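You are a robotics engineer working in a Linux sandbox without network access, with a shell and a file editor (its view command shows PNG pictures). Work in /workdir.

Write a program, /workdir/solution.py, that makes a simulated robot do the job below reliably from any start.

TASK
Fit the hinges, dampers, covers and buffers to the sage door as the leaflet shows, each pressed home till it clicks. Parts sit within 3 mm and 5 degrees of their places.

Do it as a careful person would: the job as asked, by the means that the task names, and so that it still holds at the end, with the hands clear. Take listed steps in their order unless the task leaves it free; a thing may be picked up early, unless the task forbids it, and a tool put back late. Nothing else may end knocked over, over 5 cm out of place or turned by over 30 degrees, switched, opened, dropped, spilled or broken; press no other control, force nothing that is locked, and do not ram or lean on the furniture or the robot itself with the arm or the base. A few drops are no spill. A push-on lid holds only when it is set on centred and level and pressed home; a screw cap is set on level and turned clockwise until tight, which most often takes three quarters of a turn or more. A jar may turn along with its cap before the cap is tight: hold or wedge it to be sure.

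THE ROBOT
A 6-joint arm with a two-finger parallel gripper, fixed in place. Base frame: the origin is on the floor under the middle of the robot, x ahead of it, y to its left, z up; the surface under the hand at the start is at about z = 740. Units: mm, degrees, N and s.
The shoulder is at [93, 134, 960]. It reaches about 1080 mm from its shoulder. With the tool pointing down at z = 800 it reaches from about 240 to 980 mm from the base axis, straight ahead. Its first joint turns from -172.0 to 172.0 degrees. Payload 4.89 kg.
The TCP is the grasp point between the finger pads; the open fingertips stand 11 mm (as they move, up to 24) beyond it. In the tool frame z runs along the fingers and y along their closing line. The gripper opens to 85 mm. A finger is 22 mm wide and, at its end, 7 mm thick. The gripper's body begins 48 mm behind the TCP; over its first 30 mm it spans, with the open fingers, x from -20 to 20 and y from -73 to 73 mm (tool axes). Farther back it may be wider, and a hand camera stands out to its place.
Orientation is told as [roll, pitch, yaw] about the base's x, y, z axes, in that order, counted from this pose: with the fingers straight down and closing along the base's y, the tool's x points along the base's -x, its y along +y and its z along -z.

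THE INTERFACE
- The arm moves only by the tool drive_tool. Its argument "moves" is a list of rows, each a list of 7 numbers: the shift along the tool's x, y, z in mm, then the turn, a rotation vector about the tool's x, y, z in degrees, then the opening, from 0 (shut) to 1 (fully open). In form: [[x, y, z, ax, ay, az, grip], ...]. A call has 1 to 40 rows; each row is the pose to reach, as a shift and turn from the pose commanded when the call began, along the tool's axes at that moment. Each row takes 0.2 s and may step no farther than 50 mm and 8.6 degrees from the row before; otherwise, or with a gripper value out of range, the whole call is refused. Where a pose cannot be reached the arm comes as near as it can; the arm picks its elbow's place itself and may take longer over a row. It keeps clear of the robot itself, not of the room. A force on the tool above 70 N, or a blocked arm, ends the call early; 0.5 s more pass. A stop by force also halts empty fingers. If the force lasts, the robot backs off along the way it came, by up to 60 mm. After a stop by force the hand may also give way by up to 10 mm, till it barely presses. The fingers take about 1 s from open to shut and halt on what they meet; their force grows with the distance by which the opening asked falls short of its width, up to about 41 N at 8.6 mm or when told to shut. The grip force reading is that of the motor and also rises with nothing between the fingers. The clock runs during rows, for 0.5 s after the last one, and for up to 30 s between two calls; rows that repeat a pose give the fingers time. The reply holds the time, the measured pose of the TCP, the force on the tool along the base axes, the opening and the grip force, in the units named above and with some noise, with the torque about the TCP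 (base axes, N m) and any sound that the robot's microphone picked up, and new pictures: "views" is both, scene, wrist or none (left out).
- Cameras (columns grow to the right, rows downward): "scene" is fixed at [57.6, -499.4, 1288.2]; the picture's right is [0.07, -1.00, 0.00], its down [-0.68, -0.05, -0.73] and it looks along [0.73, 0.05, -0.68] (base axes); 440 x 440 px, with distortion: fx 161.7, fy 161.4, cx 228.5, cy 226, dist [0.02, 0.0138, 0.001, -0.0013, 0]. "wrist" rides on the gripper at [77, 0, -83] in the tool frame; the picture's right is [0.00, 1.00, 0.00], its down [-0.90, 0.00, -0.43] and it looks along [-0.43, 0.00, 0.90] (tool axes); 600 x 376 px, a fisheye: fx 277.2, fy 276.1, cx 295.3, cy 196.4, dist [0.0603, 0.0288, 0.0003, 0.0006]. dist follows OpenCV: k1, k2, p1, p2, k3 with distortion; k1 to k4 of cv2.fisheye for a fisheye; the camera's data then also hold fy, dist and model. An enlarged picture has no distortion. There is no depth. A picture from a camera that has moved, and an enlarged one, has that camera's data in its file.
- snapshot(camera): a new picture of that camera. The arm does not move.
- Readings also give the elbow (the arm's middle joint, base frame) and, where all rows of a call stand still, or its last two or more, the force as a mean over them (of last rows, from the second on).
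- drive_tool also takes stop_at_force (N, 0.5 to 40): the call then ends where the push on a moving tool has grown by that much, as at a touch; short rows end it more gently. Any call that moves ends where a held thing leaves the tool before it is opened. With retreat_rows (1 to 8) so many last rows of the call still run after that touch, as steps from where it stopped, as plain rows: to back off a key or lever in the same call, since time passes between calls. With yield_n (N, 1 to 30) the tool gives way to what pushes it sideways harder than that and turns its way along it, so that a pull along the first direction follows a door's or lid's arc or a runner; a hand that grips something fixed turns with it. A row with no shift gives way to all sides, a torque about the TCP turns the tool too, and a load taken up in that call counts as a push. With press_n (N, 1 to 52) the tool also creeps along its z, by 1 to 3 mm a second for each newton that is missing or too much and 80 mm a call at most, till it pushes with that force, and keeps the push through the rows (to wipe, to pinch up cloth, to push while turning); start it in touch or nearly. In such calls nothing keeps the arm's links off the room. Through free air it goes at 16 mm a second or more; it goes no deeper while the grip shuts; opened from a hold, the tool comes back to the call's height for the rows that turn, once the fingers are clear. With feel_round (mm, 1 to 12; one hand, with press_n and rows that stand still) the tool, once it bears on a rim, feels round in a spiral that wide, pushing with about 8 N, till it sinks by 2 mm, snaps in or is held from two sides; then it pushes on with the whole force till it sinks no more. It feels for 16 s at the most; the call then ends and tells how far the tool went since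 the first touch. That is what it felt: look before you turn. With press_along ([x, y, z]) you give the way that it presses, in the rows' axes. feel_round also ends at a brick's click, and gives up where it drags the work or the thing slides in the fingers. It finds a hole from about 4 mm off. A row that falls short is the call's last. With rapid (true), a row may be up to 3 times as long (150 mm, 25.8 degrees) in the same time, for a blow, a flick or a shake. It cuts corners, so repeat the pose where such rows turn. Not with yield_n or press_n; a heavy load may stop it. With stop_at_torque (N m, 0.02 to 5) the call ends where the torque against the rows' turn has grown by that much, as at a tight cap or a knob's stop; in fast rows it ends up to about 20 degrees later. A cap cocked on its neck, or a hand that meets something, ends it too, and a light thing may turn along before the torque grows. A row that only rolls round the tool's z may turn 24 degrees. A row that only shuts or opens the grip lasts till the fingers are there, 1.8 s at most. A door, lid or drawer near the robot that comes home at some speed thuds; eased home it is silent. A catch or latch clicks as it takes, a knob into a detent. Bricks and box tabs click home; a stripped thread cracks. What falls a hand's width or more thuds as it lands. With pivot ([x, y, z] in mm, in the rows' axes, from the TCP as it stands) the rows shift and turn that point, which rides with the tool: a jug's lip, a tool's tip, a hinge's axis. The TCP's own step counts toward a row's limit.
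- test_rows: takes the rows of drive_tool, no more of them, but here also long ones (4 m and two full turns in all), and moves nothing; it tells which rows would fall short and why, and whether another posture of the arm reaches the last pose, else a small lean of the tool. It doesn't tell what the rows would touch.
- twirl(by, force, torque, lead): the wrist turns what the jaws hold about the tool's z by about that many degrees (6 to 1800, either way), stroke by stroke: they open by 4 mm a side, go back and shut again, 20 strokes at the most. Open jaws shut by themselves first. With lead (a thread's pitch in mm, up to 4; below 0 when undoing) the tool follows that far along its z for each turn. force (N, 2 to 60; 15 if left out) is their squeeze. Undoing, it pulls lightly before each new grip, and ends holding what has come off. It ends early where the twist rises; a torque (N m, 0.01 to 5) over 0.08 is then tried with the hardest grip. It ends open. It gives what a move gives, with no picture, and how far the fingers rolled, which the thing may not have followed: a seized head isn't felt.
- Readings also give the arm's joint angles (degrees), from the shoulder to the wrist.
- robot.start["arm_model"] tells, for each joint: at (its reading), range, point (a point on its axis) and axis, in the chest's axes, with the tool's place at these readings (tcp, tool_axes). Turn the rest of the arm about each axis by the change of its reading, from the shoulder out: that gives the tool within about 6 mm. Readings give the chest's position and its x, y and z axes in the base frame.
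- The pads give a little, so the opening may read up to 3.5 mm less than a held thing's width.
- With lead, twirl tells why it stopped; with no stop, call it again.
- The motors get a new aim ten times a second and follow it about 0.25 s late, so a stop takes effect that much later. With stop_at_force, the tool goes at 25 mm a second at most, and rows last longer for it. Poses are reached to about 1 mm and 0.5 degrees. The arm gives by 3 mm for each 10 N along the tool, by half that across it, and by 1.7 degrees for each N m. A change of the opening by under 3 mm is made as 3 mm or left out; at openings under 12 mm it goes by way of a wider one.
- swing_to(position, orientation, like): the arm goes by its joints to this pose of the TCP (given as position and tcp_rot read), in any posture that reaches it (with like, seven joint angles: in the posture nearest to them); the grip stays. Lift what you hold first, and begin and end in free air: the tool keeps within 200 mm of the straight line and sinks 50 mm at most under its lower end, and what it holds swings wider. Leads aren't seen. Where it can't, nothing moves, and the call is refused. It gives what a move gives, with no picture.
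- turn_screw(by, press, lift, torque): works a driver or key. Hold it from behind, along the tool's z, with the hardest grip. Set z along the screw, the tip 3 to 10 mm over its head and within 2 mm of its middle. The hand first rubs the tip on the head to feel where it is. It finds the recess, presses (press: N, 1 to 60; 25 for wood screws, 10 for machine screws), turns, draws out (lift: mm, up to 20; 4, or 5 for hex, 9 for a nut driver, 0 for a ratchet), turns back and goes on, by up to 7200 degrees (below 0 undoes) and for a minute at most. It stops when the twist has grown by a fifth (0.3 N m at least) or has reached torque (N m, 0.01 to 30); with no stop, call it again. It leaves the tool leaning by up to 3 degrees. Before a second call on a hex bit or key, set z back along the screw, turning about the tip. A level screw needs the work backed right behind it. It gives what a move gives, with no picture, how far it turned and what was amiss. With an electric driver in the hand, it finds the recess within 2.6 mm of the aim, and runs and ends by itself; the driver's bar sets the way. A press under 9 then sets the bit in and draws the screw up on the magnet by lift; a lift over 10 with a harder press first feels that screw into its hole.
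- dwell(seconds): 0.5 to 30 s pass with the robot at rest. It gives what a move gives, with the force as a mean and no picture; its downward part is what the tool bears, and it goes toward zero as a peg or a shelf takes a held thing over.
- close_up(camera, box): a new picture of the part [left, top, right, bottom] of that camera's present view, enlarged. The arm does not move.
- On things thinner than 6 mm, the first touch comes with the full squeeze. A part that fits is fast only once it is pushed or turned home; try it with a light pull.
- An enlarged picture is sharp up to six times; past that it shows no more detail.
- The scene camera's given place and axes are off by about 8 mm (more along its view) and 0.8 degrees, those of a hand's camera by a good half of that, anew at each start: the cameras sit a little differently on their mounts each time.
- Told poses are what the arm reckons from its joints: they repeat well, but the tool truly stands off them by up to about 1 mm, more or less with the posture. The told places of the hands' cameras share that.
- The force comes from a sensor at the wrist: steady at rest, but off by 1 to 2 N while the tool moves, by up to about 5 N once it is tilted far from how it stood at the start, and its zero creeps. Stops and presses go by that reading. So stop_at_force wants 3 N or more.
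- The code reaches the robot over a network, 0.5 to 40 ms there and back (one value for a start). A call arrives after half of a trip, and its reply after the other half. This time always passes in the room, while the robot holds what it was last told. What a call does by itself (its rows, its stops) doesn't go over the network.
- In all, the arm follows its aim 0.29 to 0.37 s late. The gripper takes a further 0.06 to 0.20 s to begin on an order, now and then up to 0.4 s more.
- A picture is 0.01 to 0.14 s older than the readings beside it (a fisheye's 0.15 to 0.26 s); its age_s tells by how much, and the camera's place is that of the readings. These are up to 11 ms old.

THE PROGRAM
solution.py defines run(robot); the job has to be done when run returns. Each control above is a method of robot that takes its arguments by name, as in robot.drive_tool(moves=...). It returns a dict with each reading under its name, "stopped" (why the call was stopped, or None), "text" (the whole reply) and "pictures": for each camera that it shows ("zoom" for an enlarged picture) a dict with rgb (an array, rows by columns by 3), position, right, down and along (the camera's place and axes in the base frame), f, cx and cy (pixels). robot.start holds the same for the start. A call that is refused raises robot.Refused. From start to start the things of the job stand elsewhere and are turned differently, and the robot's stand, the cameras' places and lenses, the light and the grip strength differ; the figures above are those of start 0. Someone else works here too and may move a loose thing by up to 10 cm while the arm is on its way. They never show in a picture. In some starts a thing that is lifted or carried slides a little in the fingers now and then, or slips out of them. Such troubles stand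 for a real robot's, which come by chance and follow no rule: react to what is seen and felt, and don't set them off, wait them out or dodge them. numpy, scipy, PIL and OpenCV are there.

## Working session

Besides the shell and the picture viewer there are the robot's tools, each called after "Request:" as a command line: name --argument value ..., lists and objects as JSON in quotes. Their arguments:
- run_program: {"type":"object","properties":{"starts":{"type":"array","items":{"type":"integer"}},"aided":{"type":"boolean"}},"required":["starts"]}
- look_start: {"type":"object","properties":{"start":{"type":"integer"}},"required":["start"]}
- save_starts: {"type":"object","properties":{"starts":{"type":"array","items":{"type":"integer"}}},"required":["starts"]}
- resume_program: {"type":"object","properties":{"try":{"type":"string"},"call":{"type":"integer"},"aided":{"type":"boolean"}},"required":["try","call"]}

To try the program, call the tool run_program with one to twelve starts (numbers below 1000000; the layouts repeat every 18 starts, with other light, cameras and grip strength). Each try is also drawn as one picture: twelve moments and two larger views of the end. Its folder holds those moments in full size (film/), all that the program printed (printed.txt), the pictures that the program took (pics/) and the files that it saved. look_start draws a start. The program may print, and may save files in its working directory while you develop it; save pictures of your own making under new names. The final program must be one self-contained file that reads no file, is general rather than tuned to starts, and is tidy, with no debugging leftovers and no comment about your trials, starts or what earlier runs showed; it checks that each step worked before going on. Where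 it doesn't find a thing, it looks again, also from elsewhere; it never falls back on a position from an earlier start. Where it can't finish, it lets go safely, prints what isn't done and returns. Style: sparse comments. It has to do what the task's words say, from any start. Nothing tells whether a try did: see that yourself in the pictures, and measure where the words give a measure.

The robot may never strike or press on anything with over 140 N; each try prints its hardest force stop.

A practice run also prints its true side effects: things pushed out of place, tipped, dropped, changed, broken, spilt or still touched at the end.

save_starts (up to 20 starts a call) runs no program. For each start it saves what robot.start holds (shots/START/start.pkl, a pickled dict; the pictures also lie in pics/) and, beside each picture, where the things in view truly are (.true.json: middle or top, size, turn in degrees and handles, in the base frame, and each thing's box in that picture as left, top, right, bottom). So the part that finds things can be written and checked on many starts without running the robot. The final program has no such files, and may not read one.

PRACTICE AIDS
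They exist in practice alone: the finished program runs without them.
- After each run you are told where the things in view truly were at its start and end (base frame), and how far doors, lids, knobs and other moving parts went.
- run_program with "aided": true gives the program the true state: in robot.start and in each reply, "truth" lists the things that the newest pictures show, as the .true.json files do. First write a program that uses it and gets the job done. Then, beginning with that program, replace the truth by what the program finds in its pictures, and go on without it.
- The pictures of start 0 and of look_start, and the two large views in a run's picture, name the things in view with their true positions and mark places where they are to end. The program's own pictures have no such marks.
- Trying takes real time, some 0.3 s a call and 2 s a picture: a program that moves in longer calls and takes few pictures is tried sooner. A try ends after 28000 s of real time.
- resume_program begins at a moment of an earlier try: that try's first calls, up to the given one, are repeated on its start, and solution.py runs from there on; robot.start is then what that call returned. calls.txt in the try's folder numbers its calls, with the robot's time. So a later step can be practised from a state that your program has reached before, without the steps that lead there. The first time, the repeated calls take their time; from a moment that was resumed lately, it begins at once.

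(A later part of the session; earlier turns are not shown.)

```bash
cd /workdir && cat src/h_kinds.py src/j_plan.py
```

```text
# ---------------------------------------------------------------- the kinds of parts

class Jaw:
    """Two opposite faces to hold a part by.

    size is a face's half extent across and along the fingers, depth how far past its middle the tips go.
    """

    def __init__(self, middle, width, size, depth, axes=np.eye(4)):
        self.frame = shift(*middle) @ axes @ GRIP
        self.width, self.depth = width, depth
        self.face = apply(self.frame, [(x, 0, z) for x in np.linspace(-size[0], size[0], 11)
                                       for z in np.linspace(-size[1], size[1], 11)])


class Kind:
    """A kind of part.

    downs are the ways it may lie, as the direction in its own frame that points down, the handiest first.
    turns leave it as it is; twins leave it looking much the same. It is fitted with its first jaw, at one
    of the pitches, to a seat in the frame of its hole or hinge, and pressed home at spot.
    """

    def __init__(self, name, shape, light, downs, jaws, spot, seat=(0, 0, 0), usual=1, turns=(0,), twins=(), hold=0.35,
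                 pitches=(0, 10, -10, 20, -20)):
        self.name, self.shape, self.light, self.jaws, self.spot, self.pitches = name, shape, light, jaws, spot, pitches
        self.seat, self.usual, self.hold = shift(*seat), usual, hold
        self.turns = [turn(EZ, a) for a in turns]
        self.twins = [turn(EZ, a) for a in twins]
        self.rests = [resting(shape, down) for down in downs]


def resting(shape, down):
    """The pose of a shape that lies over the origin of a level plane."""
    T = turn(unit(np.cross(down, -EZ) + 1e-6 * EX), angle(down, -EZ))
    x, y, _ = apply(T, shape.middle)
    return shift(-x, -y, -apply(T, shape.corners)[:, 2].min()) @ T


CROSS = turn(EZ, 90)
HINGES = Kind("hinge", HINGE, (-0.9, 0.9),
              [(0, 0.3, -0.954), -EZ, (0, -0.35, -0.94), (0.3, 0.2, -0.93), (-0.3, 0.2, -0.93),
               (0, -0.77, -0.64), (0, -0.56, 0.83), EZ, (0.68, 0, 0.73), (-0.68, 0, 0.73), (0.97, 0.26, 0), (-0.97, 0.26, 0)],
              [Jaw((0, y, 15), 17.8, (11, 7), 6) for y in (28, 46, 64)]
              + [Jaw((x, -11, 1), 20, (4, 1), 4, CROSS) for x in (-23, 23)], (0, -12, 2), usual=5)
CUP_COVERS = Kind("cup cover", CUP_COVER, (-2.5, -0.3), [-EZ, -EY, EY, EZ],
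                  [Jaw((0, 0, 0.5), 67.6, (11, 4), 2.8), Jaw((0, 0, 0.5), 22.6, (11, 4), 2.8, CROSS)],
                  (0, -1, 4.5), (0, -13.2, 3.5), twins=(180,))
DAMPERS = Kind("damper", DAMPER, (-1.1, 0.3), [-EZ, EY, EX, -EX, EZ],
               [Jaw((0, 0, 2.6), 23.4, (12, 10), 6.6), Jaw((0, -4, 7.5), 37.8, (3, 3), 5, CROSS),
                Jaw((0, 0, 2.6), 20.9, (12, 11), 9, turn(EY, 90))],
               (0, 0, 13.1), (0, 28.35, 22), twins=(180,))
ARM_COVERS = Kind("arm cover", ARM_COVER, (-2.5, -0.3), [-EZ, EX, EY, EZ],
                  [Jaw((0, 0, -2.2), 23.4, (12, 5.7), 3.8), Jaw((0, 0, -2.2), 27.8, (11, 5.7), 3.8, CROSS)],
                  (0, 0, 3.5), (0, 60.45, 22), turns=(0, 180), twins=(90,))
BUFFERS = Kind("buffer", BUFFER, (-0.8, 0.9), [EX, EZ],
               [Jaw((0, 0, 3.1), 12.3, (0, 3), 4), Jaw((0, 0, -3.8), 4.7, (0, 2.2), 3)],
               (0, 0, 9.2), usual=2, hold=0.7, turns=range(0, 360, 10), pitches=(0, 80, -80))
COVERS = (CUP_COVERS, ARM_COVERS)
KINDS = [HINGES, CUP_COVERS, DAMPERS, ARM_COVERS, BUFFERS]


# ---------------------------------------------------------------- choosing grips

# grip is the tool's pose in the part's frame; goal is where the part is then taken
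Plan = namedtuple("Plan", "cost grip width opening goal")
GAP = 0.6
RELEASE = 9


class Planner:
    """Finds grips that serve both to pick a part up and to put it down."""

    def __init__(self, arm, room):
        self.arm, self.room = arm, room
        self.failed = []  # poses of the tool at picks that came to nothing

    def depth(self, T, widths, most, part):
        """How far the tool can go on from T, up to most, with the fingertips clear of all but the part."""
        tips = np.vstack([hand_balls(w)[hand_balls(w)[:, 3] == 0, :3] for w in widths])
        while most > -3:
            lack = GAP - self.room.distances(apply(T, tips) + most * T[:3, 2], [part], 3).min()
            if lack <= 0:
                return most
            most -= np.ceil(4 * lack) / 4
        return -np.inf

    def leeway(self, T, widths, part):
        """The least gap of the hand and the wrist at T; below zero if there is no way down to T."""
        balls = np.vstack([hand_balls(w) for w in widths])
        for rise in (40, 22, 10, 0):
            q = self.arm.kin.solve(shift(0, 0, rise) @ T, self.arm.side)
            if q is None or self.room.clearance(q, balls, [part]) < GAP - 0.01:
                return -1
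        return self.room.clearance(q, balls[balls[:, 3] > 0], [part])

    def candidates(self, kind, start, fitting):
        """Grips, as yet at no depth, that point down on a part lying at start. The plainest come first."""
        found = []
        offsets = (0, 4.5, -4.5) if fitting and kind is not BUFFERS else (0, 4.5, -4.5, 9, -9)
        for (rank, jaw), same in product(enumerate(kind.jaws[:1] if fitting else kind.jaws), kind.turns):
            frame = start @ same @ jaw.frame
            if abs(frame[2, 1]) > (0.6 if kind is HINGES else 0.1):
                continue
            for pitch, flip in product(kind.pitches if fitting else range(-180, 180, 10), (0, 180)):
                lean = angle((frame @ turn(EY, pitch))[:3, 2], -EZ)
                for skew in (0,) if fitting or lean > 15 or len(kind.turns) > 2 and start[2, 2] < -0.9 else (0, 20, -20, 40, -40):
                    for offset in offsets if lean < 85 else ():
                        cost = 25 * rank + 0.5 * lean + abs(pitch) * fitting + flip / 12 + abs(offset) + 2.5 * abs(skew)
                        found.append((cost, jaw, same, skew, (pitch, flip, offset)))
        return sorted(found, key=lambda c: c[0])

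    def landing(self, part, goals, jaw, grip, covered, depth, hold):
        """The best of the goals for a grip, with its cost and the depth that it allows, or None."""
        widths, options, best = (jaw.width, jaw.width + RELEASE), [], None
        for goal in goals:
            end = goal @ grip
            q = self.arm.kin.solve(end, self.arm.side)
            if q is not None:
                options.append((0.3 * angle(end[:3, 2], -EZ) + 20 * abs(np.cos(np.radians(q[4]))), goal, end))
        for cost, goal, end in sorted(options, key=lambda option: option[0]):
            if best and cost + 60 * np.mean(covered > depth) > best[0] - 3:
                break
            both = self.depth(end, widths, depth, part)
            if np.mean(covered <= both) > hold:
                spare = self.leeway(end @ shift(0, 0, both), widths, part)
                cost += 60 * np.mean(covered > both) + 2 * max(0, 8 - spare)
                if spare >= 0 and (not best or cost < best[0]):
                    best = cost, both, goal
        return best

    def plan(self, part, goals, fitting, slight=False):
        """The best plan that takes a part to one of the goals, or None. A slight grip has less of it under the pads."""
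        kind, best, landings = part.kind, None, {}
        hold = kind.hold * (0.4 if slight else 1)
        goals = np.array([goal @ same for goal in goals for same in kind.turns])
        for cost, jaw, same, skew, (pitch, flip, offset) in self.candidates(kind, part.pose, fitting):
            if best and cost + min(l[0] for l in landings.values() if l) >= best.cost + 10:
                break
            grip = jaw.frame @ turn(EY, pitch) @ turn(EZ, flip + skew) @ shift(offset, 0, -fingertip(jaw.width))
            T = part.pose @ same @ grip
            ends = goals @ grip
            usable = (ends[:, 2, 2] < -0.1) & (np.abs(ends[:, 2, 1]) < 0.05 + 0.3 * bool(skew))
            if skew:
                usable &= np.abs(ends[:, 2, 2] - T[2, 2]) < 0.03
            # the depth from which each point of the face lies under the pads
            face = apply(inv(grip), jaw.face)
            covered = np.where(np.abs(face[:, 0]) < 11, face[:, 2] - fingertip(jaw.width) + 1, np.inf)
            if np.mean(covered <= jaw.depth) <= hold or not usable.any() or self.arm.kin.solve(T, self.arm.side) is None:
                continue
            for slack in (20, 9):
                widths = (jaw.width, min(jaw.width + slack / 2, OPEN - 1), min(jaw.width + slack, OPEN - 1))
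                depth = self.depth(T, widths, jaw.depth, part)
                way = (jaw, skew, pitch, flip, offset, depth)
                if np.mean(covered <= depth) <= hold or not landings.get(way, True):
                    continue
                balls = hand_balls(widths[2] if skew else jaw.width + 3.8)
                if (part.distances(apply(T @ shift(0, 0, depth), balls[:, :3])) < balls[:, 3] - 3.5 * (balls[:, 3] > 0)).any():
                    continue
                leeway = self.leeway(T @ shift(0, 0, depth), widths, part)
                if leeway < 0:
                    continue
                if way not in landings:
                    landings[way] = self.landing(part, goals[usable], jaw, grip, covered, depth, hold)
                if landings[way]:
                    more, both, goal = landings[way]
                    cost += more + 10 * (slack < 20) + 2 * max(0, 6 - leeway)
                    cost += 25 * sum(norm(twist(inv(T) @ F)) < 12 for F in self.failed)
                    if not best or cost < best.cost - 1:
                        best = Plan(cost, same @ grip @ shift(0, 0, both), jaw.width, widths[2], goal @ inv(same))
                break
        return best
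```

```bash
cd /workdir && cat src/k_scout.py src/l_hand.py
```

```text
# ---------------------------------------------------------------- keeping stock

BEHIND = Shape([box(-400, 400, 190, 600, -DOOR_HEIGHT, 230, gap=999)])
SURVEY = [(0, -20), (430, 130), (430, -150), (0, -230), (-430, -150), (-430, 130)]


class Scout:
    """Looks about, and keeps the room's list of things true."""

    def __init__(self, arm, room):
        self.arm, self.room = arm, room
        self.inspected = []
        room.table = TABLE + 200
        door, first = find_door(arm, room)
        room.table = TABLE
        door = shift(0, 0, TABLE + DOOR_HEIGHT - door[2, 3]) @ door
        jig, self.rest, self.leaflet = room.add(JIG, door), None, room.add(BEHIND, door)
        self.door = calibrate(arm, room, feel_door(arm, room, door), first)
        room.table = self.door[2, 3] - DOOR_HEIGHT
        jig.move(self.door)
        self.sight = Sight(arm, room, self.door, table_hue(first))

    def look(self, point, distance, radius, bearing=0, elevations=(62, 52, 45)):
        """A picture round a point, or None if there is no place to take it from."""
        ahead = heading(point) + bearing
        there = self.room.look_at(point, distance, ahead + np.array([0, 25, -25, 50, -50, 80, -80]), elevations, 11,
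                                  cost=lambda azimuth: abs(azimuth - ahead))
        return self.arm.picture(ring(point, radius)) if there else None

    def complete(self):
        return all(len(self.room.parts(kind)) >= 2 for kind in KINDS)

    def find_leaflet(self):
        """Swaps the space that is kept free behind the door for the leaflet's true place."""
        guesses = [self.door @ flat(0, 320, -DOOR_HEIGHT, a) for a in range(-39, 40, 3)]
        for bearing in (0, 20, -20):
            if not self.room.look_at(apply(self.door, [0, 200, 0]), 450, [heading(self.door[:3, 1]) + bearing], [55, 45], 8):
                continue
            view = self.arm.picture(ring(apply(self.door, [0, 250, 50]), 330))
            T, share = self.sight.fixture(view, LEAFLET, guesses, 170, [self.leaflet])
            if share > 0.38:
                self.room.things.remove(self.leaflet)
                self.leaflet = self.room.add(LEAFLET, T, doubt=8)
                return

    def find_rest(self, views):
        point = max((self.sight.wood(view) for view in views), key=lambda patch: patch[0])[1]
        for bearing in () if point is None else (0, 40, -40):
            view = self.look(point, 330, 170, bearing)
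            if view:
                guesses = [flat(*point[:2], self.room.table, a) for a in range(0, 360, 4)]
                T, share = self.sight.fixture(view, REST, guesses, 70)
                if share > 0.42:
                    self.rest = self.room.add(REST, T)
                    return

    def survey(self, bearing):
        views = [self.look(apply(self.door, [x, y, -DOOR_HEIGHT]), 400, 240, bearing, (70, 60, 50, 45)) for x, y in SURVEY]
        views = [view for view in views if view]
        if views and not self.rest:
            self.find_rest(views)
        if self.leaflet.shape is BEHIND:
            self.find_leaflet()
        self.gather(views)

    def gather(self, views):
        """Looks closely at the likeliest spots in some pictures, until all parts are known."""
        def rank(spot):
            x, y, _ = np.abs(apply(inv(self.door), spot.point))
            return x > 580 or y > 335, not spot.whole, spot.area < 90

        visited = []
        for spot in sorted((spot for view in views for spot in self.sight.spots(view)), key=rank):
            known = any(t.distances(spot.point[None])[0] < 12 for t in self.room.things if t.kind)
            if not self.complete() and not known and all(norm(spot.point - point) > 30 for point in visited):
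                visited.append(spot.point)
                self.inspect(spot.point)

    def inspect(self, point):
        """Takes stock of the parts at a point from two sides, and from a third if something stays unexplained."""
        earlier = sum(norm(point - other) < 25 for other in self.inspected)
        self.inspected.append(point)
        views = []
        for bearing in np.roll((0, 65, -65), -earlier):
            view = self.look(point, 220, 80, bearing)
            if not view:
                continue
            found = self.take_stock([views[-1], view]) if views else []
            views.append(view)
            left = [s for s in self.sight.spots(view) if s.area > 60 and norm(s.point - point) < 50 + s.radius]
            if not left or self.complete() or any(part.distances(point[None])[0] < 25 for part in found):
                return
            point = left[0].point

    def take_stock(self, views):
        """Adds the parts that close pictures newly show, and returns them."""
        found, tried = [], []
        while True:
            spots = [s for s in self.sight.spots(views[-1]) if s.whole and all(norm(s.point - p) > 4 for p in tried)]
            if not spots:
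                return found
            tried.append(spots[0].point)
            match = self.sight.identify(views, spots[0], [k for k in KINDS if sum(t.fitted for t in self.room.parts(k)) < 2])
            if match:
                kind, T = match
                middle = apply(T, kind.shape.middle)[None]
                if all(t.distances(middle)[0] > 2 for t in self.room.things if t.kind):
                    found.append(self.room.add(kind.shape, T, kind))

    def restock(self, kind):
        """Follows up the parts that were lost from sight, and searches until there is a loose one of a kind."""
        leads, self.room.leads = self.room.leads, []
        for point in leads:
            self.inspect(point)
            for bearing in (0, 60):
                view = None if self.complete() else self.look(point, 340, 190, bearing)
                if view:
                    self.gather([view])
        for bearing in (0, 35, -35):
            if leads and not bearing and not self.complete() or all(part.fitted for part in self.room.parts(kind)):
                self.survey(bearing)


# ---------------------------------------------------------------- handling parts

# a part this high over its seat is ready to snap in; one above STUCK bears on a rim
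READY, STUCK = 1.8, 3.2
SPIRAL = np.array([0.53 * np.sqrt(s) * np.array([np.cos(3.7 * np.sqrt(s)), np.sin(3.7 * np.sqrt(s))])
                   for s in range(1, 43)]).reshape(-1, 6, 2)


class Hand:
    """Picks parts up, sets them down and presses them home."""

    def __init__(self, arm, room, sight, planner):
        self.arm, self.room, self.sight, self.planner = arm, room, sight, planner
        self.source, self.width, self.doubt = None, 0, None

    def holds(self):
        return max(0.8, self.width - 3.8) < self.arm.width < self.width + 2.5

    def rise(self, by):
        self.arm.follow(self.arm.line(shift(0, 0, by) @ self.arm.aim, 20))

    def lower(self, goal):
        """Goes level to over goal, and straight down to it."""
        arm = self.arm
        arm.follow(arm.line(shift(0, 0, arm.aim[2, 3] - goal[2, 3]) @ goal, 20))
        if not arm.follow(arm.line(goal, 5), stop_at_force=8) and not arm.follow(arm.line(goal, 2), stop_at_force=8):
            raise Trouble("something is in the way")

    def touch(self, goal, beyond, force):
        """Goes gently down to goal and beyond, till the tool bears on something. Returns its height over goal."""
        arm = self.arm
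        for _ in range(3):
            before = arm.tool[2, 3]
            free = arm.follow(arm.line(shift(0, 0, -beyond) @ goal, 2), stop_at_force=force)
            if free or arm.tool[2, 3] < goal[2, 3] + 2 or arm.tool[2, 3] > before - 0.7:
                break
        return arm.tool[2, 3] - goal[2, 3]

    def push(self, force, rows=None):
        self.arm.drive(rows or [self.arm.aim] * 5, press_n=force, press_along=[float(v) for v in -self.arm.aim[2, :3]])

    def feel_floor(self, part, plan):
        """How much higher than reckoned the surface under a part is, or None if the fingers can't tell."""
        arm, goal = self.arm, part.pose @ plan.grip
        tips = hand_balls(arm.width)[hand_balls(arm.width)[:, 3] == 0, :3]
        down = shift(0, 0, self.room.ground(part.middle) - apply(goal, tips)[:, 2].min()) @ goal
        if not self.room.lies_flat(part) or self.planner.leeway(shift(0, 0, GAP) @ down, [arm.width], part) < 0:
            return None
        error = self.touch(down, 4.5, 3) - 0.2
        if error > 2.5:
            raise Trouble("something is under the fingers")
        return error if arm.stopped else None

    def pick(self, part, plan):
        """Takes a part up. False if the picture from just above it calls for a new plan."""
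        arm, room = self.arm, self.room
        planned = part.pose @ plan.grip
        room.travel(shift(0, 0, 38) @ planned, plan.opening)
        view = arm.picture(part.corners, 20)
        if not self.sight.refit(view, part):
            room.lose(part)
            raise Trouble(f"the {part.kind.name} isn't where it was")
        change = twist(inv(planned) @ part.pose @ plan.grip)
        if norm(change[:3]) > 3 or norm(change[3:]) > 6:
            return False
        try:
            self.lower(shift(0, 0, 5) @ part.pose @ plan.grip)
            error = self.feel_floor(part, plan)
        except Trouble:
            room.lose(part)
            raise
        if error is not None:
            part.move(self.sight.fit([view], part.shape, shift(0, 0, error) @ part.pose, LYING, CLOSING[1:], [part])[0])
        arm.follow(arm.line(part.pose @ plan.grip, 2))
        arm.follow([arm.aim], 0)
        self.source, self.width = arm.tool, plan.width
        if not self.holds():
            arm.follow([arm.aim], plan.opening)
            room.lose(part)
            raise Trouble(f"the fingers missed the {part.kind.name}")
        # the jaws centre and square the part, and leave it as it lay in their own plane
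        pads = shift(0, 0, fingertip(plan.width) - 5)
        off = twist(inv(arm.tool @ pads) @ part.pose @ plan.grip @ pads) * [1, 0, 1, 0, 1, 0]
        room.things.remove(part)
        room.held, room.hold = part, pads @ nudge(off) @ inv(plan.grip @ pads)
        self.doubt = [1.5, 0.8, 1.5 if error is None else 0.3, 0.6, 1.5, 1]
        self.rise(30)
        self.check_hold()
        return True

    def check_hold(self):
        if not self.holds():
            raise Trouble(f"the {self.room.held.kind.name} slipped out")

    def let_go(self):
        """Opens the fingers and lifts them clear. Returns the part, which is then in the room's list again."""
        arm, room, part = self.arm, self.room, self.room.held
        part.move(arm.tool @ room.hold)
        room.things.append(part)
        room.held = None
        arm.follow([arm.aim], self.width + RELEASE)
        self.rise(40)
        return part

    def set_down(self, goal, place):
        """Sets the held part down at place, with the tool at goal."""
        self.room.travel(shift(0, 0, 30) @ goal)
        self.check_hold()
        self.lower(shift(0, 0, 8) @ goal)
        self.touch(goal, 8, 3)
        self.let_go().move(place)

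    def back_off(self):
        """Leaves the hand empty and in free air."""
        arm, room, part = self.arm, self.room, self.room.held
        self.rise(30)
        if part and self.holds():
            try:
                self.set_down(self.source, part.pose)
            except Trouble:
                while self.holds() and arm.tool[2, 3] > room.table and not arm.stopped:
                    self.touch(shift(0, 0, -40) @ arm.tool, 0, 4)
        if room.held:
            self.let_go()
        if part:
            room.lose(part)

    def hover(self, goal, depth):
        """Goes to where the camera sees both the held part and its seat."""
        arm, room = self.arm, self.room
        for back, rise in product((30, 15, 0), depth + np.array([24, 30, 36, 16])):
            T = pose(rise * EZ - back * goal[:3, 0] * [1, 1, 0]) @ goal
            q = arm.kin.solve(T, arm.side, 0.7)
            if q is not None and room.clearance(q, room.balls(arm.width)) > 8:
                return room.travel(T)
        raise Trouble("no room over the seat")

    def regard(self, view):
        """Corrects the held part's place in the fingers from a picture."""
        room = self.room
        pads = shift(0, 0, fingertip(self.width) - 5)

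        def hold(x):
            return pads @ nudge(x) @ inv(pads) @ room.hold

        def fit(doubt, reaches):
            return align([(view, room.held.shape, [view.hand])], lambda x: [inv(self.arm.eye) @ hold(x)], doubt, reaches)

        # either it is where it was gripped, or it has slid down
        down = -view.tool[2, :3]
        x, share = fit(self.doubt, CLOSING)
        slid, slid_share = fit(np.hypot(self.doubt, np.r_[4 * down, 0, 3, 0]), (5,) + CLOSING)
        if slid[:3] @ down > 1.2 and slid_share > share - 0.03 or slid_share > share + 0.15:
            x, share = slid, slid_share
        if share < 0.45:
            raise Trouble(f"the {room.held.kind.name} has shifted in the fingers")
        room.hold = hold(x)

    def settle(self, goal):
        """Feels round under a light push till the held part sinks. Returns its height over the seat."""
        arm, k = self.arm, 0
        centre, height = goal[:2, 3], arm.tool[2, 3] - goal[2, 3]

        def slide(offsets):
            self.push(6, [pose([*(centre + xy), arm.aim[2, 3]], goal[:3, :3]) for xy in offsets])
            self.check_hold()
            return arm.tool[2, 3] - goal[2, 3]

        if height <= READY:
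            return height
        while height > READY and k < (len(SPIRAL) if height > STUCK else 2):
            now = slide(SPIRAL[k])
            k += 1
            if now < max(height - 0.8, READY):
                centre, height, k = arm.tool[:2, 3], now, 0
        return slide(np.zeros((3, 2)))

    def press_home(self, forces, clicks):
        """Pushes ever harder till the count of clicks grows, then eases off."""
        for force in forces:
            if self.arm.clicks == clicks:
                self.push(force)
        self.push(2)

    def insert(self, mark, seat):
        """Fits the held part at seat, a pose in the frame of mark. Returns it once it has clicked home."""
        arm, room, part = self.arm, self.room, self.room.held
        depth = -part.shape.corners[:, 2].min()
        self.hover(mark.pose @ seat @ inv(room.hold), depth)
        self.check_hold()
        view = arm.picture(np.vstack([apply(arm.tool @ room.hold, part.shape.corners), mark.corners]), 16)
        self.regard(view)
        if part.kind is CUP_COVERS and self.sight.back_to_front(view, view.tool @ room.hold):
            part.twins = []
            return self.set_down(self.source, part.pose @ turn(EZ, 180))
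        self.sight.locate(view, mark)
        goal, clicks = mark.pose @ seat @ inv(room.hold), arm.clicks
        self.lower(shift(0, 0, depth + 4) @ goal)
        self.touch(goal, 2, 4)
        if arm.clicks == clicks and self.settle(goal) > STUCK:
            raise Trouble(f"the {part.kind.name} didn't find its seat")
        # a hinge is held by its arm, and would tip under a push from there
        self.press_home(() if part.kind is HINGES else (16, 23, 29), clicks)
        self.let_go()
        T, share = self.sight.fit([arm.picture(part.corners, 20)], part.shape, part.pose, LOOSE, CLOSING, [part])
        part.move(T if share > 0.4 else part.pose)
        if arm.clicks == clicks:
            if share < 0.4 or norm(part.middle[:2] - apply(mark.pose @ seat, part.shape.middle)[:2]) > 3:
                room.lose(part)
                raise Trouble(f"the {part.kind.name} left its seat")
            self.press(part, mark.pose @ seat)
        part.move(mark.pose @ seat)
        part.fitted = True
        return part

    def press(self, part, seat):
        """Presses a part home with the shut fingertips."""
        arm, clicks = self.arm, self.arm.clicks
        for lean, yaw in product((0, 8, -8, 16, -16), (0, 180, 90, -90)):
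            goal = (seat @ shift(*part.kind.spot) @ turn(EZ, yaw) @ GRIP @ turn(EY, lean)
                    @ shift(11 * np.sign(lean), 0, -fingertip(0)))
            if self.planner.leeway(goal, [0], part) >= 0:
                break
        else:
            raise Trouble(f"no way to press the {part.kind.name}")
        self.room.travel(shift(0, 0, 30) @ goal, 0)
        self.lower(shift(0, 0, 7) @ goal)
        self.touch(goal, 2, 5)
        self.press_home((27, 35, 45), clicks)
        self.rise(35)
        if arm.clicks == clicks:
            raise Trouble(f"the {part.kind.name} didn't click")
```

```bash
cd /workdir && cat src/i_sight.py src/f_room.py
```

```text
# ---------------------------------------------------------------- finding things

# how far a pose may be off: on the level, in height, in tilt and in heading
LYING, LEANING, SEATED, LOOSE = (4, 0.2, 0.1, 8), (5, 6, 9, 8), (1.5, 0.05, 0.05, 0.8), (2, 1, 2, 3)
CLOSING = (3, 2, 1.5, 1, 0.7)
UPRIGHT, TILTS = [np.eye(4)], [turn(axis, a) for axis in (EX, EY) for a in (-25, 25)]
# the ways a part may lie: the usual way up or not, level or not, how tilted, and the score that ends the search
STANCES = [(True, True, UPRIGHT, 0.92), (False, True, UPRIGHT, 0.9), (True, False, UPRIGHT, 0.85),
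           (False, False, UPRIGHT, 0.8), (True, False, TILTS, 0.8), (False, False, TILTS, 0.8)]
Spot = namedtuple("Spot", "patch uv point area radius light levels whole")


class Sight:
    """Finds the things on the table in pictures."""

    def __init__(self, arm, room, door, hue):
        self.arm, self.room, self.door, self.hue = arm, room, door, hue

    def scale(self, view):
        """Pixels to the millimetre in the middle of a picture."""
        return view.f[0] / norm(view.onto(view.centre, self.room.table)[0] - view.pose[:3, 3])

    def screens(self, view, spot, without=()):
        near = [t for t in self.room.things if t not in without and t.distances(spot[None])[0] < 60]
        held = [(self.room.held.shape, inv(self.arm.eye) @ self.room.hold)] if self.room.held else []
        return [view.hand] + held + [(t.shape, inv(view.pose) @ t.pose) for t in near]

    def fit(self, views, shape, guess, spread, reaches, without=()):
        """The pose near guess in which a shape fits the pictures, and the share of its edges that do."""
        middle = apply(guess, shape.middle)

        def moved(x):
            return shift(*middle) @ nudge(x) @ shift(*-middle) @ guess

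        jobs = [(view, shape, self.screens(view, middle, without)) for view in views]
        x, share = align(jobs, lambda x: [inv(view.pose) @ moved(x) for view in views], np.array(spread)[[0, 0, 1, 2, 2, 3]], reaches)
        return moved(x), share

    def refit(self, view, part):
        """Corrects the pose of a loose part from a new picture. False if it isn't there."""
        spread = LYING if self.room.lies_flat(part) else LEANING
        guesses = [part.pose] + [part.pose @ twin for twin in part.twins if abs(part.pose[2, 2]) > 0.9]
        fits = [self.fit([view], part.shape, guess, spread, CLOSING, [part]) for guess in guesses]
        # a seam can pass for an outline, so of two that fit the one that covers more wins
        scores = [share * view.silhouette(part.shape, inv(view.pose) @ T).sum() for T, share in fits]
        best = np.argmax([1.03 * scores[0]] + scores[1:])
        T, share = fits[best]
        if share > 0.5:
            part.move(T)
            part.twins = [] if best else part.twins
        return share > 0.5

    def locate(self, view, mark):
        """Corrects the pose of a hole or a fitted hinge from a close picture."""
        slid = search(view, view.edge_map(3), mark.shape, [mark.pose], 6, 0.5)[0]
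        T, share = max((self.fit([view], mark.shape, guess, SEATED, reaches, [mark])
                        for guess, reaches in ((mark.pose, CLOSING), (slid, (1, 0.7, 0.7)))), key=lambda f: f[1])
        if share > 0.4:
            mark.move(T)

    def back_to_front(self, view, T):
        """True if the skirt of a cup cover, held up at T, is open on the wrong side."""
        near = np.sign(apply(inv(T), view.pose[:3, 3])[1])
        heights = np.arange(2, -8, -0.1)

        def lower_edge(x):
            uv = view.project(apply(T, [(x, 10.5 * near, z) for z in heights])).astype(np.float32)
            light = cv2.remap(view.tones(1.0)[..., 0], uv[None, :, 0], uv[None, :, 1], cv2.INTER_LINEAR)[0]
            return heights[np.argmax(light[6:] - light[:-6]) + 3]

        # on the open side, the ends of the skirt hang down as two legs
        legs = [lower_edge(28 * side) - lower_edge(32.8 * side) for side in (-1, 1)]
        return max(legs) < 1 if near > 0 else min(legs) > 1.5

    def grey(self, view):
        """The pixels that are neither table, wood nor door, nor belong to a known thing."""
        tones = hues(view.rgb, 1.0) - self.hue
        warm, green, light = tones.transpose(2, 0, 1)
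        small = np.clip(cv2.resize(warm, (100, 100), interpolation=cv2.INTER_AREA) * 200 + 128, 0, 255)
        window = min(61, int(self.scale(view) * 90 * 100 / view.size[0]) | 1)
        around = (cv2.resize(cv2.medianBlur(small.astype(np.uint8), window), warm.shape[::-1]) - 128.0) / 200
        back = inv(view.pose)
        on_door = view.silhouette(SLAB, back @ self.door, 3)
        mask = (warm < -0.11) & np.where(on_door, (green < 0.04) | (light < -0.7), (warm < around - 0.07) | (warm < -0.2))
        mask &= ~view.silhouette(*view.hand, 6) & ~view.silhouette(SCREWS, back @ self.door, 2)
        for thing in self.room.things:
            if thing.shape not in (JIG, REST):
                mask &= ~view.silhouette(thing.shape, back @ thing.pose, 5)
        return cv2.morphologyEx(mask.astype(np.uint8), cv2.MORPH_OPEN, np.ones((3, 3))), tones

    def spots(self, view):
        """The unexplained grey patches of a part's size, largest first."""
        mask, tones = self.grey(view)
        eye = view.pose[:3, 3]
        join = int(7 * self.scale(view)) | 1
        count, labels = cv2.connectedComponents(cv2.morphologyEx(mask, cv2.MORPH_CLOSE, np.ones((join, join))))
        bench = (tones[..., 0] > -0.12) | view.silhouette(SLAB, inv(view.pose) @ self.door)
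        hand = view.silhouette(*view.hand, 8)
        found = []
        for label in range(1, count):
            patch = (labels == label) & (mask > 0)
            uv = np.argwhere(patch)[:, ::-1]
            if len(uv) < 20 or view.rays(uv.mean(0))[0, 2] > -0.4:
                continue
            middle = (uv.min(0) + uv.max(0)) / 2
            levels = [z for z in self.room.table + np.array([40, 46, 12, 9, 0])
                      if any(abs(self.room.ground(p) - z) < 1 for p in ring(view.onto(middle, z + 6)[0], 5, 4))]
            point = view.onto(middle, max(levels, default=self.room.table) + 8)[0]
            pixel = norm(point - eye) / view.f[0] * (view.rays(middle)[0] @ view.pose[:3, 2]) ** 1.5
            area, radius = len(uv) * pixel ** 2, np.linalg.norm(uv - middle, axis=1).max() * pixel
            rim = (cv2.dilate(patch.astype(np.uint8), np.ones((11, 11))) > 0) & (labels != label)
            if 40 < area < 6500 and radius < 120 and bench[rim].mean() > 0.55 and norm(point[:2]) < 1200:
                found.append(Spot(patch, middle, point, area, radius, np.median(tones[patch][:, 2]),
                                  levels or [self.room.table], view.inside(uv, 2).all() and not hand[patch].any()))
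        return sorted(found, key=lambda spot: -spot.area)

    def guesses(self, view, edge_map, spot, kind, usual, tilts):
        """The likeliest poses of a part at a spot, for each way that it may lie."""
        size = norm(np.ptp(kind.shape.corners, axis=0)) / 2
        if not kind.light[0] < spot.light < kind.light[1] or not 0.4 * size < spot.radius < 4 * size:
            return
        reach = max((0.3 if usual else 0.55) * size, spot.radius - 0.5 * size, 0.9 * size - spot.radius)
        for rest, tilt, z in product(kind.rests[:kind.usual] if usual else kind.rests[kind.usual:], tilts, spot.levels):
            rest = resting(kind.shape, -(tilt @ rest)[2, :3])
            z += 5 * (kind is HINGES)
            x, y, _ = view.onto(spot.uv, z + apply(rest, kind.shape.middle)[2])[0]
            poses = [flat(x, y, z, yaw) @ rest for yaw in range(0, 360, 10)]
            yield from search(view, edge_map, kind.shape, poses, reach, max(1.5, reach / 9))[:3]

    def identify(self, views, spot, kinds):
        """The kind and the pose of the part that makes a spot in the last of some pictures, or None."""
        view = views[-1]
        edge_map = view.edge_map(max(2, round(1.3 * self.scale(view))))
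        mask, tones = self.grey(view)
        # the sides of a black part take on the colour of the wood round them
        mask = (mask > 0) | (tones[..., 2] < -1)

        def judge(kind, guess, level):
            size = norm(np.ptp(kind.shape.corners, axis=0)) / 2
            T, share = self.fit(views, kind.shape, guess, LYING if level and kind is not HINGES else LEANING,
                                [1 + size / 14, 1 + size / 20, 2, 1.5, 1, 1])
            covered = view.silhouette(kind.shape, inv(view.pose) @ T)
            filled = mask[covered].mean() / (0.55 if kind is HINGES else 0.8) if covered.any() else 0
            score = share * min(1, filled) * (0.6 + 0.4 * covered[spot.patch].mean()) + 0.06 * level
            if kind in COVERS and score > 0.5:
                score += max(0, np.mean([relief(v, kind.shape, T) for v in views]) - 0.1)
            return score, kind, T

        best = (0.55, None, None)
        for usual, level, tilts, enough in STANCES:
            for kind in kinds:
                if usual and level or len(self.room.parts(kind)) < 2:
                    found = [judge(kind, T, level) for T in self.guesses(view, edge_map, spot, kind, usual, tilts)]
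                    best = max([best] + found, key=lambda f: f[0])
            if best[0] > enough - 0.2 * (best[1] is HINGES):
                break
        _, kind, T = best
        if kind in COVERS:
            middle = shift(*kind.shape.middle)
            flips = [T @ middle @ turn(axis, 180) @ inv(middle) for axis in (EX, EY, EZ)]
            best = max([best] + [judge(kind, F, level) for F in flips for level in (True, False)], key=lambda f: f[0])
        self.score = best[0]
        return best[1:] if kind else None

    def fixture(self, view, shape, guesses, reach, without=()):
        """The best fit of a large thing that stands on the table."""
        found = search(view, view.edge_map(4), shape, guesses, reach, 6)[:4]
        return max((self.fit([view], shape, T, [8, 0.2, 0.1, 4], [8, 5, 3, 2], without) for T in found), key=lambda f: f[1])

    def wood(self, view):
        """The area and the middle of the largest patch of wood beside the jig."""
        warm, green, _ = (hues(view.rgb, 2.0) - self.hue).transpose(2, 0, 1)
        mask = (warm > -0.06) & (green > 0.025) & ~view.silhouette(JIG, inv(view.pose) @ self.door, 5)
        mask = cv2.morphologyEx((mask & ~view.silhouette(*view.hand, 6)).astype(np.uint8), cv2.MORPH_OPEN, np.ones((9, 9)))
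        count, _, stats, middles = cv2.connectedComponentsWithStats(mask)
        patches = [(stats[i, 4], view.onto(middles[i], self.room.table + 12)[0]) for i in range(1, count)]
        return max([p for p in patches if norm(p[1][:2]) < 1200], key=lambda p: p[0], default=(0, None))


# ---------------------------------------------------------------- getting about

class Trouble(Exception):
    """A step that didn't work."""


class Thing:
    """A shape at its place in the room, with its sides counted wider by doubt. A part of the job has a kind."""

    def __init__(self, shape, at, kind=None, doubt=1.2):
        self.shape, self.kind, self.doubt = shape, kind, doubt
        self.twins = kind.twins if kind else []  # turns that it may yet be mistaken by
        self.fitted = False
        self.move(at)

    def move(self, at):
        prisms = self.shape.prisms
        self.pose = at
        self.middle, self.corners = apply(at, self.shape.middle), apply(at, self.shape.corners)
        self.radius = np.linalg.norm(self.corners - self.middle, axis=1).max() + self.doubt
        self.normals = np.vstack([p.normals for p in prisms]) @ at[:3, :3].T
        self.offsets = (np.concatenate([p.offsets for p in prisms]) + self.normals @ at[:3, 3]
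                        + self.doubt * np.hypot(*self.normals[:, :2].T))
        self.starts = np.cumsum([0] + [len(p.offsets) for p in prisms[:-1]])

    def distances(self, points):
        return np.maximum.reduceat(self.normals @ points.T - self.offsets[:, None], self.starts).min(0)


class Room:
    """What the arm has to keep clear of, and ways round it."""

    def __init__(self, arm):
        self.arm = arm
        self.table = TABLE
        self.things = []
        self.held, self.hold = None, None  # the part in the fingers, and its pose in the tool's frame
        self.leads = []  # where to look for parts that are lost from sight

    def add(self, *args, **kw):
        self.things.append(Thing(*args, **kw))
        return self.things[-1]

    def lose(self, part):
        self.things.remove(part)
        self.leads.append(np.r_[part.middle[:2], self.ground(part.middle) + 8])

    def parts(self, kind):
        return [t for t in self.things if t.kind is kind]

    def balls(self, *widths):
        """The hand at some openings, with what it holds."""
        balls = [hand_balls(w) for w in set(widths)]
        if self.held:
            balls.append(np.c_[apply(self.hold, self.held.shape.corners), np.zeros(len(self.held.corners))])
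        return np.vstack(balls)

    def distances(self, points, without=(), reach=90):
        """How far each point is from the table, or from the nearest thing within reach."""
        gap = points[:, 2] - self.table
        for thing in self.things:
            if thing not in without:
                near = np.linalg.norm(points - thing.middle, axis=1) < thing.radius + reach
                if near.any():
                    gap[near] = np.minimum(gap[near], thing.distances(points[near]))
        return gap

    def ground(self, point):
        """The height of the table, the jig, the door or the hinge rest at a point."""
        tops = [apply(t.pose, p.corners)[:, 2].max() for t in self.things if t.shape in (JIG, REST) for p in t.shape.prisms]
        probes = np.array([(*point[:2], z - 0.5) for z in tops + [self.table]])
        return probes[self.distances(probes, [t for t in self.things if t.kind]) < 0, 2].max() + 0.5

    def lies_flat(self, part):
        bottom = part.corners[:, 2].min()
        return (part.kind is not HINGES and abs(bottom - self.ground(part.middle)) < 1.5
                and any(angle(part.pose[2, :3], (rest @ same)[2, :3]) < 6 for rest in part.kind.rests for same in part.kind.turns))

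    def clearance(self, q, balls, without=()):
        """The least gap of the arm at joint angles q, with these balls on its tool."""
        T, links = self.arm.kin.forward(q)
        points = np.vstack([apply(T, balls[:, :3]), links[:, :3]])
        return float((self.distances(points, without) - np.r_[balls[:, 3], links[:, 3] + 5]).min())

    def arc(self, qa, qb, pace):
        """Joint angles evenly between two postures, each within a row of the last."""
        kin = self.arm.kin
        probes = [kin.forward(qa + (qb - qa) * k / 6)[0] for k in range(7)]
        steps = np.array([twist(inv(a) @ b) for a, b in zip(probes, probes[1:])])
        longest = max(np.linalg.norm(steps[:, :3], axis=1).max() / 44, np.linalg.norm(steps[:, 3:], axis=1).max() / 7.6)
        n = int(max(1, np.ceil(6 * longest / pace)))
        return [qa + (qb - qa) * k / n for k in range(1, n + 1)]

    def raised(self, T, z, side):
        """The posture for T lifted to z, drawn in as far as the reach asks."""
        kin = self.arm.kin
        inward = unit((kin.base - T[:3, 3]) * [1, 1, 0])
        for pull in (0, 10, 25, 50, 90):
            q = kin.solve(pose(inward * pull + EZ * max(0, z - T[2, 3])) @ T, side, 0.5)
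            if q is not None:
                return q
        return None

    def route(self, goal, balls, margin=14):
        """The postures to pass on the lowest free way from here to goal."""
        arm, kin = self.arm, self.arm.kin
        first, last = kin.inverse(arm.tool, arm.side), kin.inverse(goal, arm.side)
        if last is None:
            return None
        if first is None:
            first = arm.joints
        ends = [self.clearance(q, balls) for q in (first, last)]
        low = min(arm.tool[2, 3], goal[2, 3])
        for rise in (0, 20, 40, 65, 95, 130, 180, 240, 320):
            a, b = (first, last) if not rise else (self.raised(T, low + rise, arm.side) for T in (arm.tool, goal))
            if a is None or b is None:
                continue
            legs = [(first, a, min(margin, ends[0]) - 2), (a, b, margin if rise else min(margin, *ends) - 0.5),
                    (b, last, min(margin, ends[1]) - 2)]
            if all(self.clearance(q, balls) >= need for qa, qb, need in legs if np.abs(qa - qb).max() > 0.05
                   for q in self.arc(qa, qb, 0.45)):
                return [first, a, b, last]
        return None

    def travel(self, goal, opening=None):
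        """Goes to goal through free air."""
        arm = self.arm
        stops = self.route(goal, self.balls(arm.width, arm.width if opening is None else opening))
        if stops is None:
            raise Trouble("no free way for the arm")
        pace = 1.0 if self.held else 2.0
        poses = []
        for qa, qb in zip(stops, stops[1:]):
            if np.abs(qa - qb).max() > 0.05:
                poses += poses[-1:] + [arm.kin.forward(q)[0] for q in self.arc(qa, qb, pace)]
        if not arm.follow(poses[:-1] + [goal], opening, settle=2, rapid=not self.held):
            raise Trouble("the arm was stopped on its way")
        if norm(arm.tool[:3, 3] - goal[:3, 3]) > 5:
            raise Trouble("the arm fell short")

    def viewpoint(self, target, distance, azimuth, elevation, above=12):
        """The tool's pose in which its camera looks along azimuth, down at target."""
        R = spin(EZ * azimuth) @ spin(EY * (elevation - above - 64.5)) @ DOWN
        ray = spin(EZ * azimuth) @ spin(EY * elevation) @ EX
        return pose(np.asarray(target) - distance * ray - R @ self.arm.eye[:3, 3], R)

    def look_at(self, target, distance, azimuths, elevations, above=12, cost=None):
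        """Goes to the best free viewpoint, if there is one. Earlier elevations are preferred, and little turning."""
        arm, options = self.arm, []
        balls = hand_balls(OPEN)
        for rank, elevation in enumerate(elevations):
            for azimuth in azimuths:
                T = self.viewpoint(target, distance, azimuth, elevation, above)
                q = arm.kin.solve(T, arm.side)
                if q is not None and self.clearance(q, balls) > 25:
                    options.append((60 * rank + 0.2 * np.abs(q - arm.joints).max() + (cost(azimuth) if cost else 0), T))
        for _, T in sorted(options, key=lambda option: option[0])[:4]:
            if self.route(T, balls):
                self.travel(T, OPEN)
                return True
        return False
```

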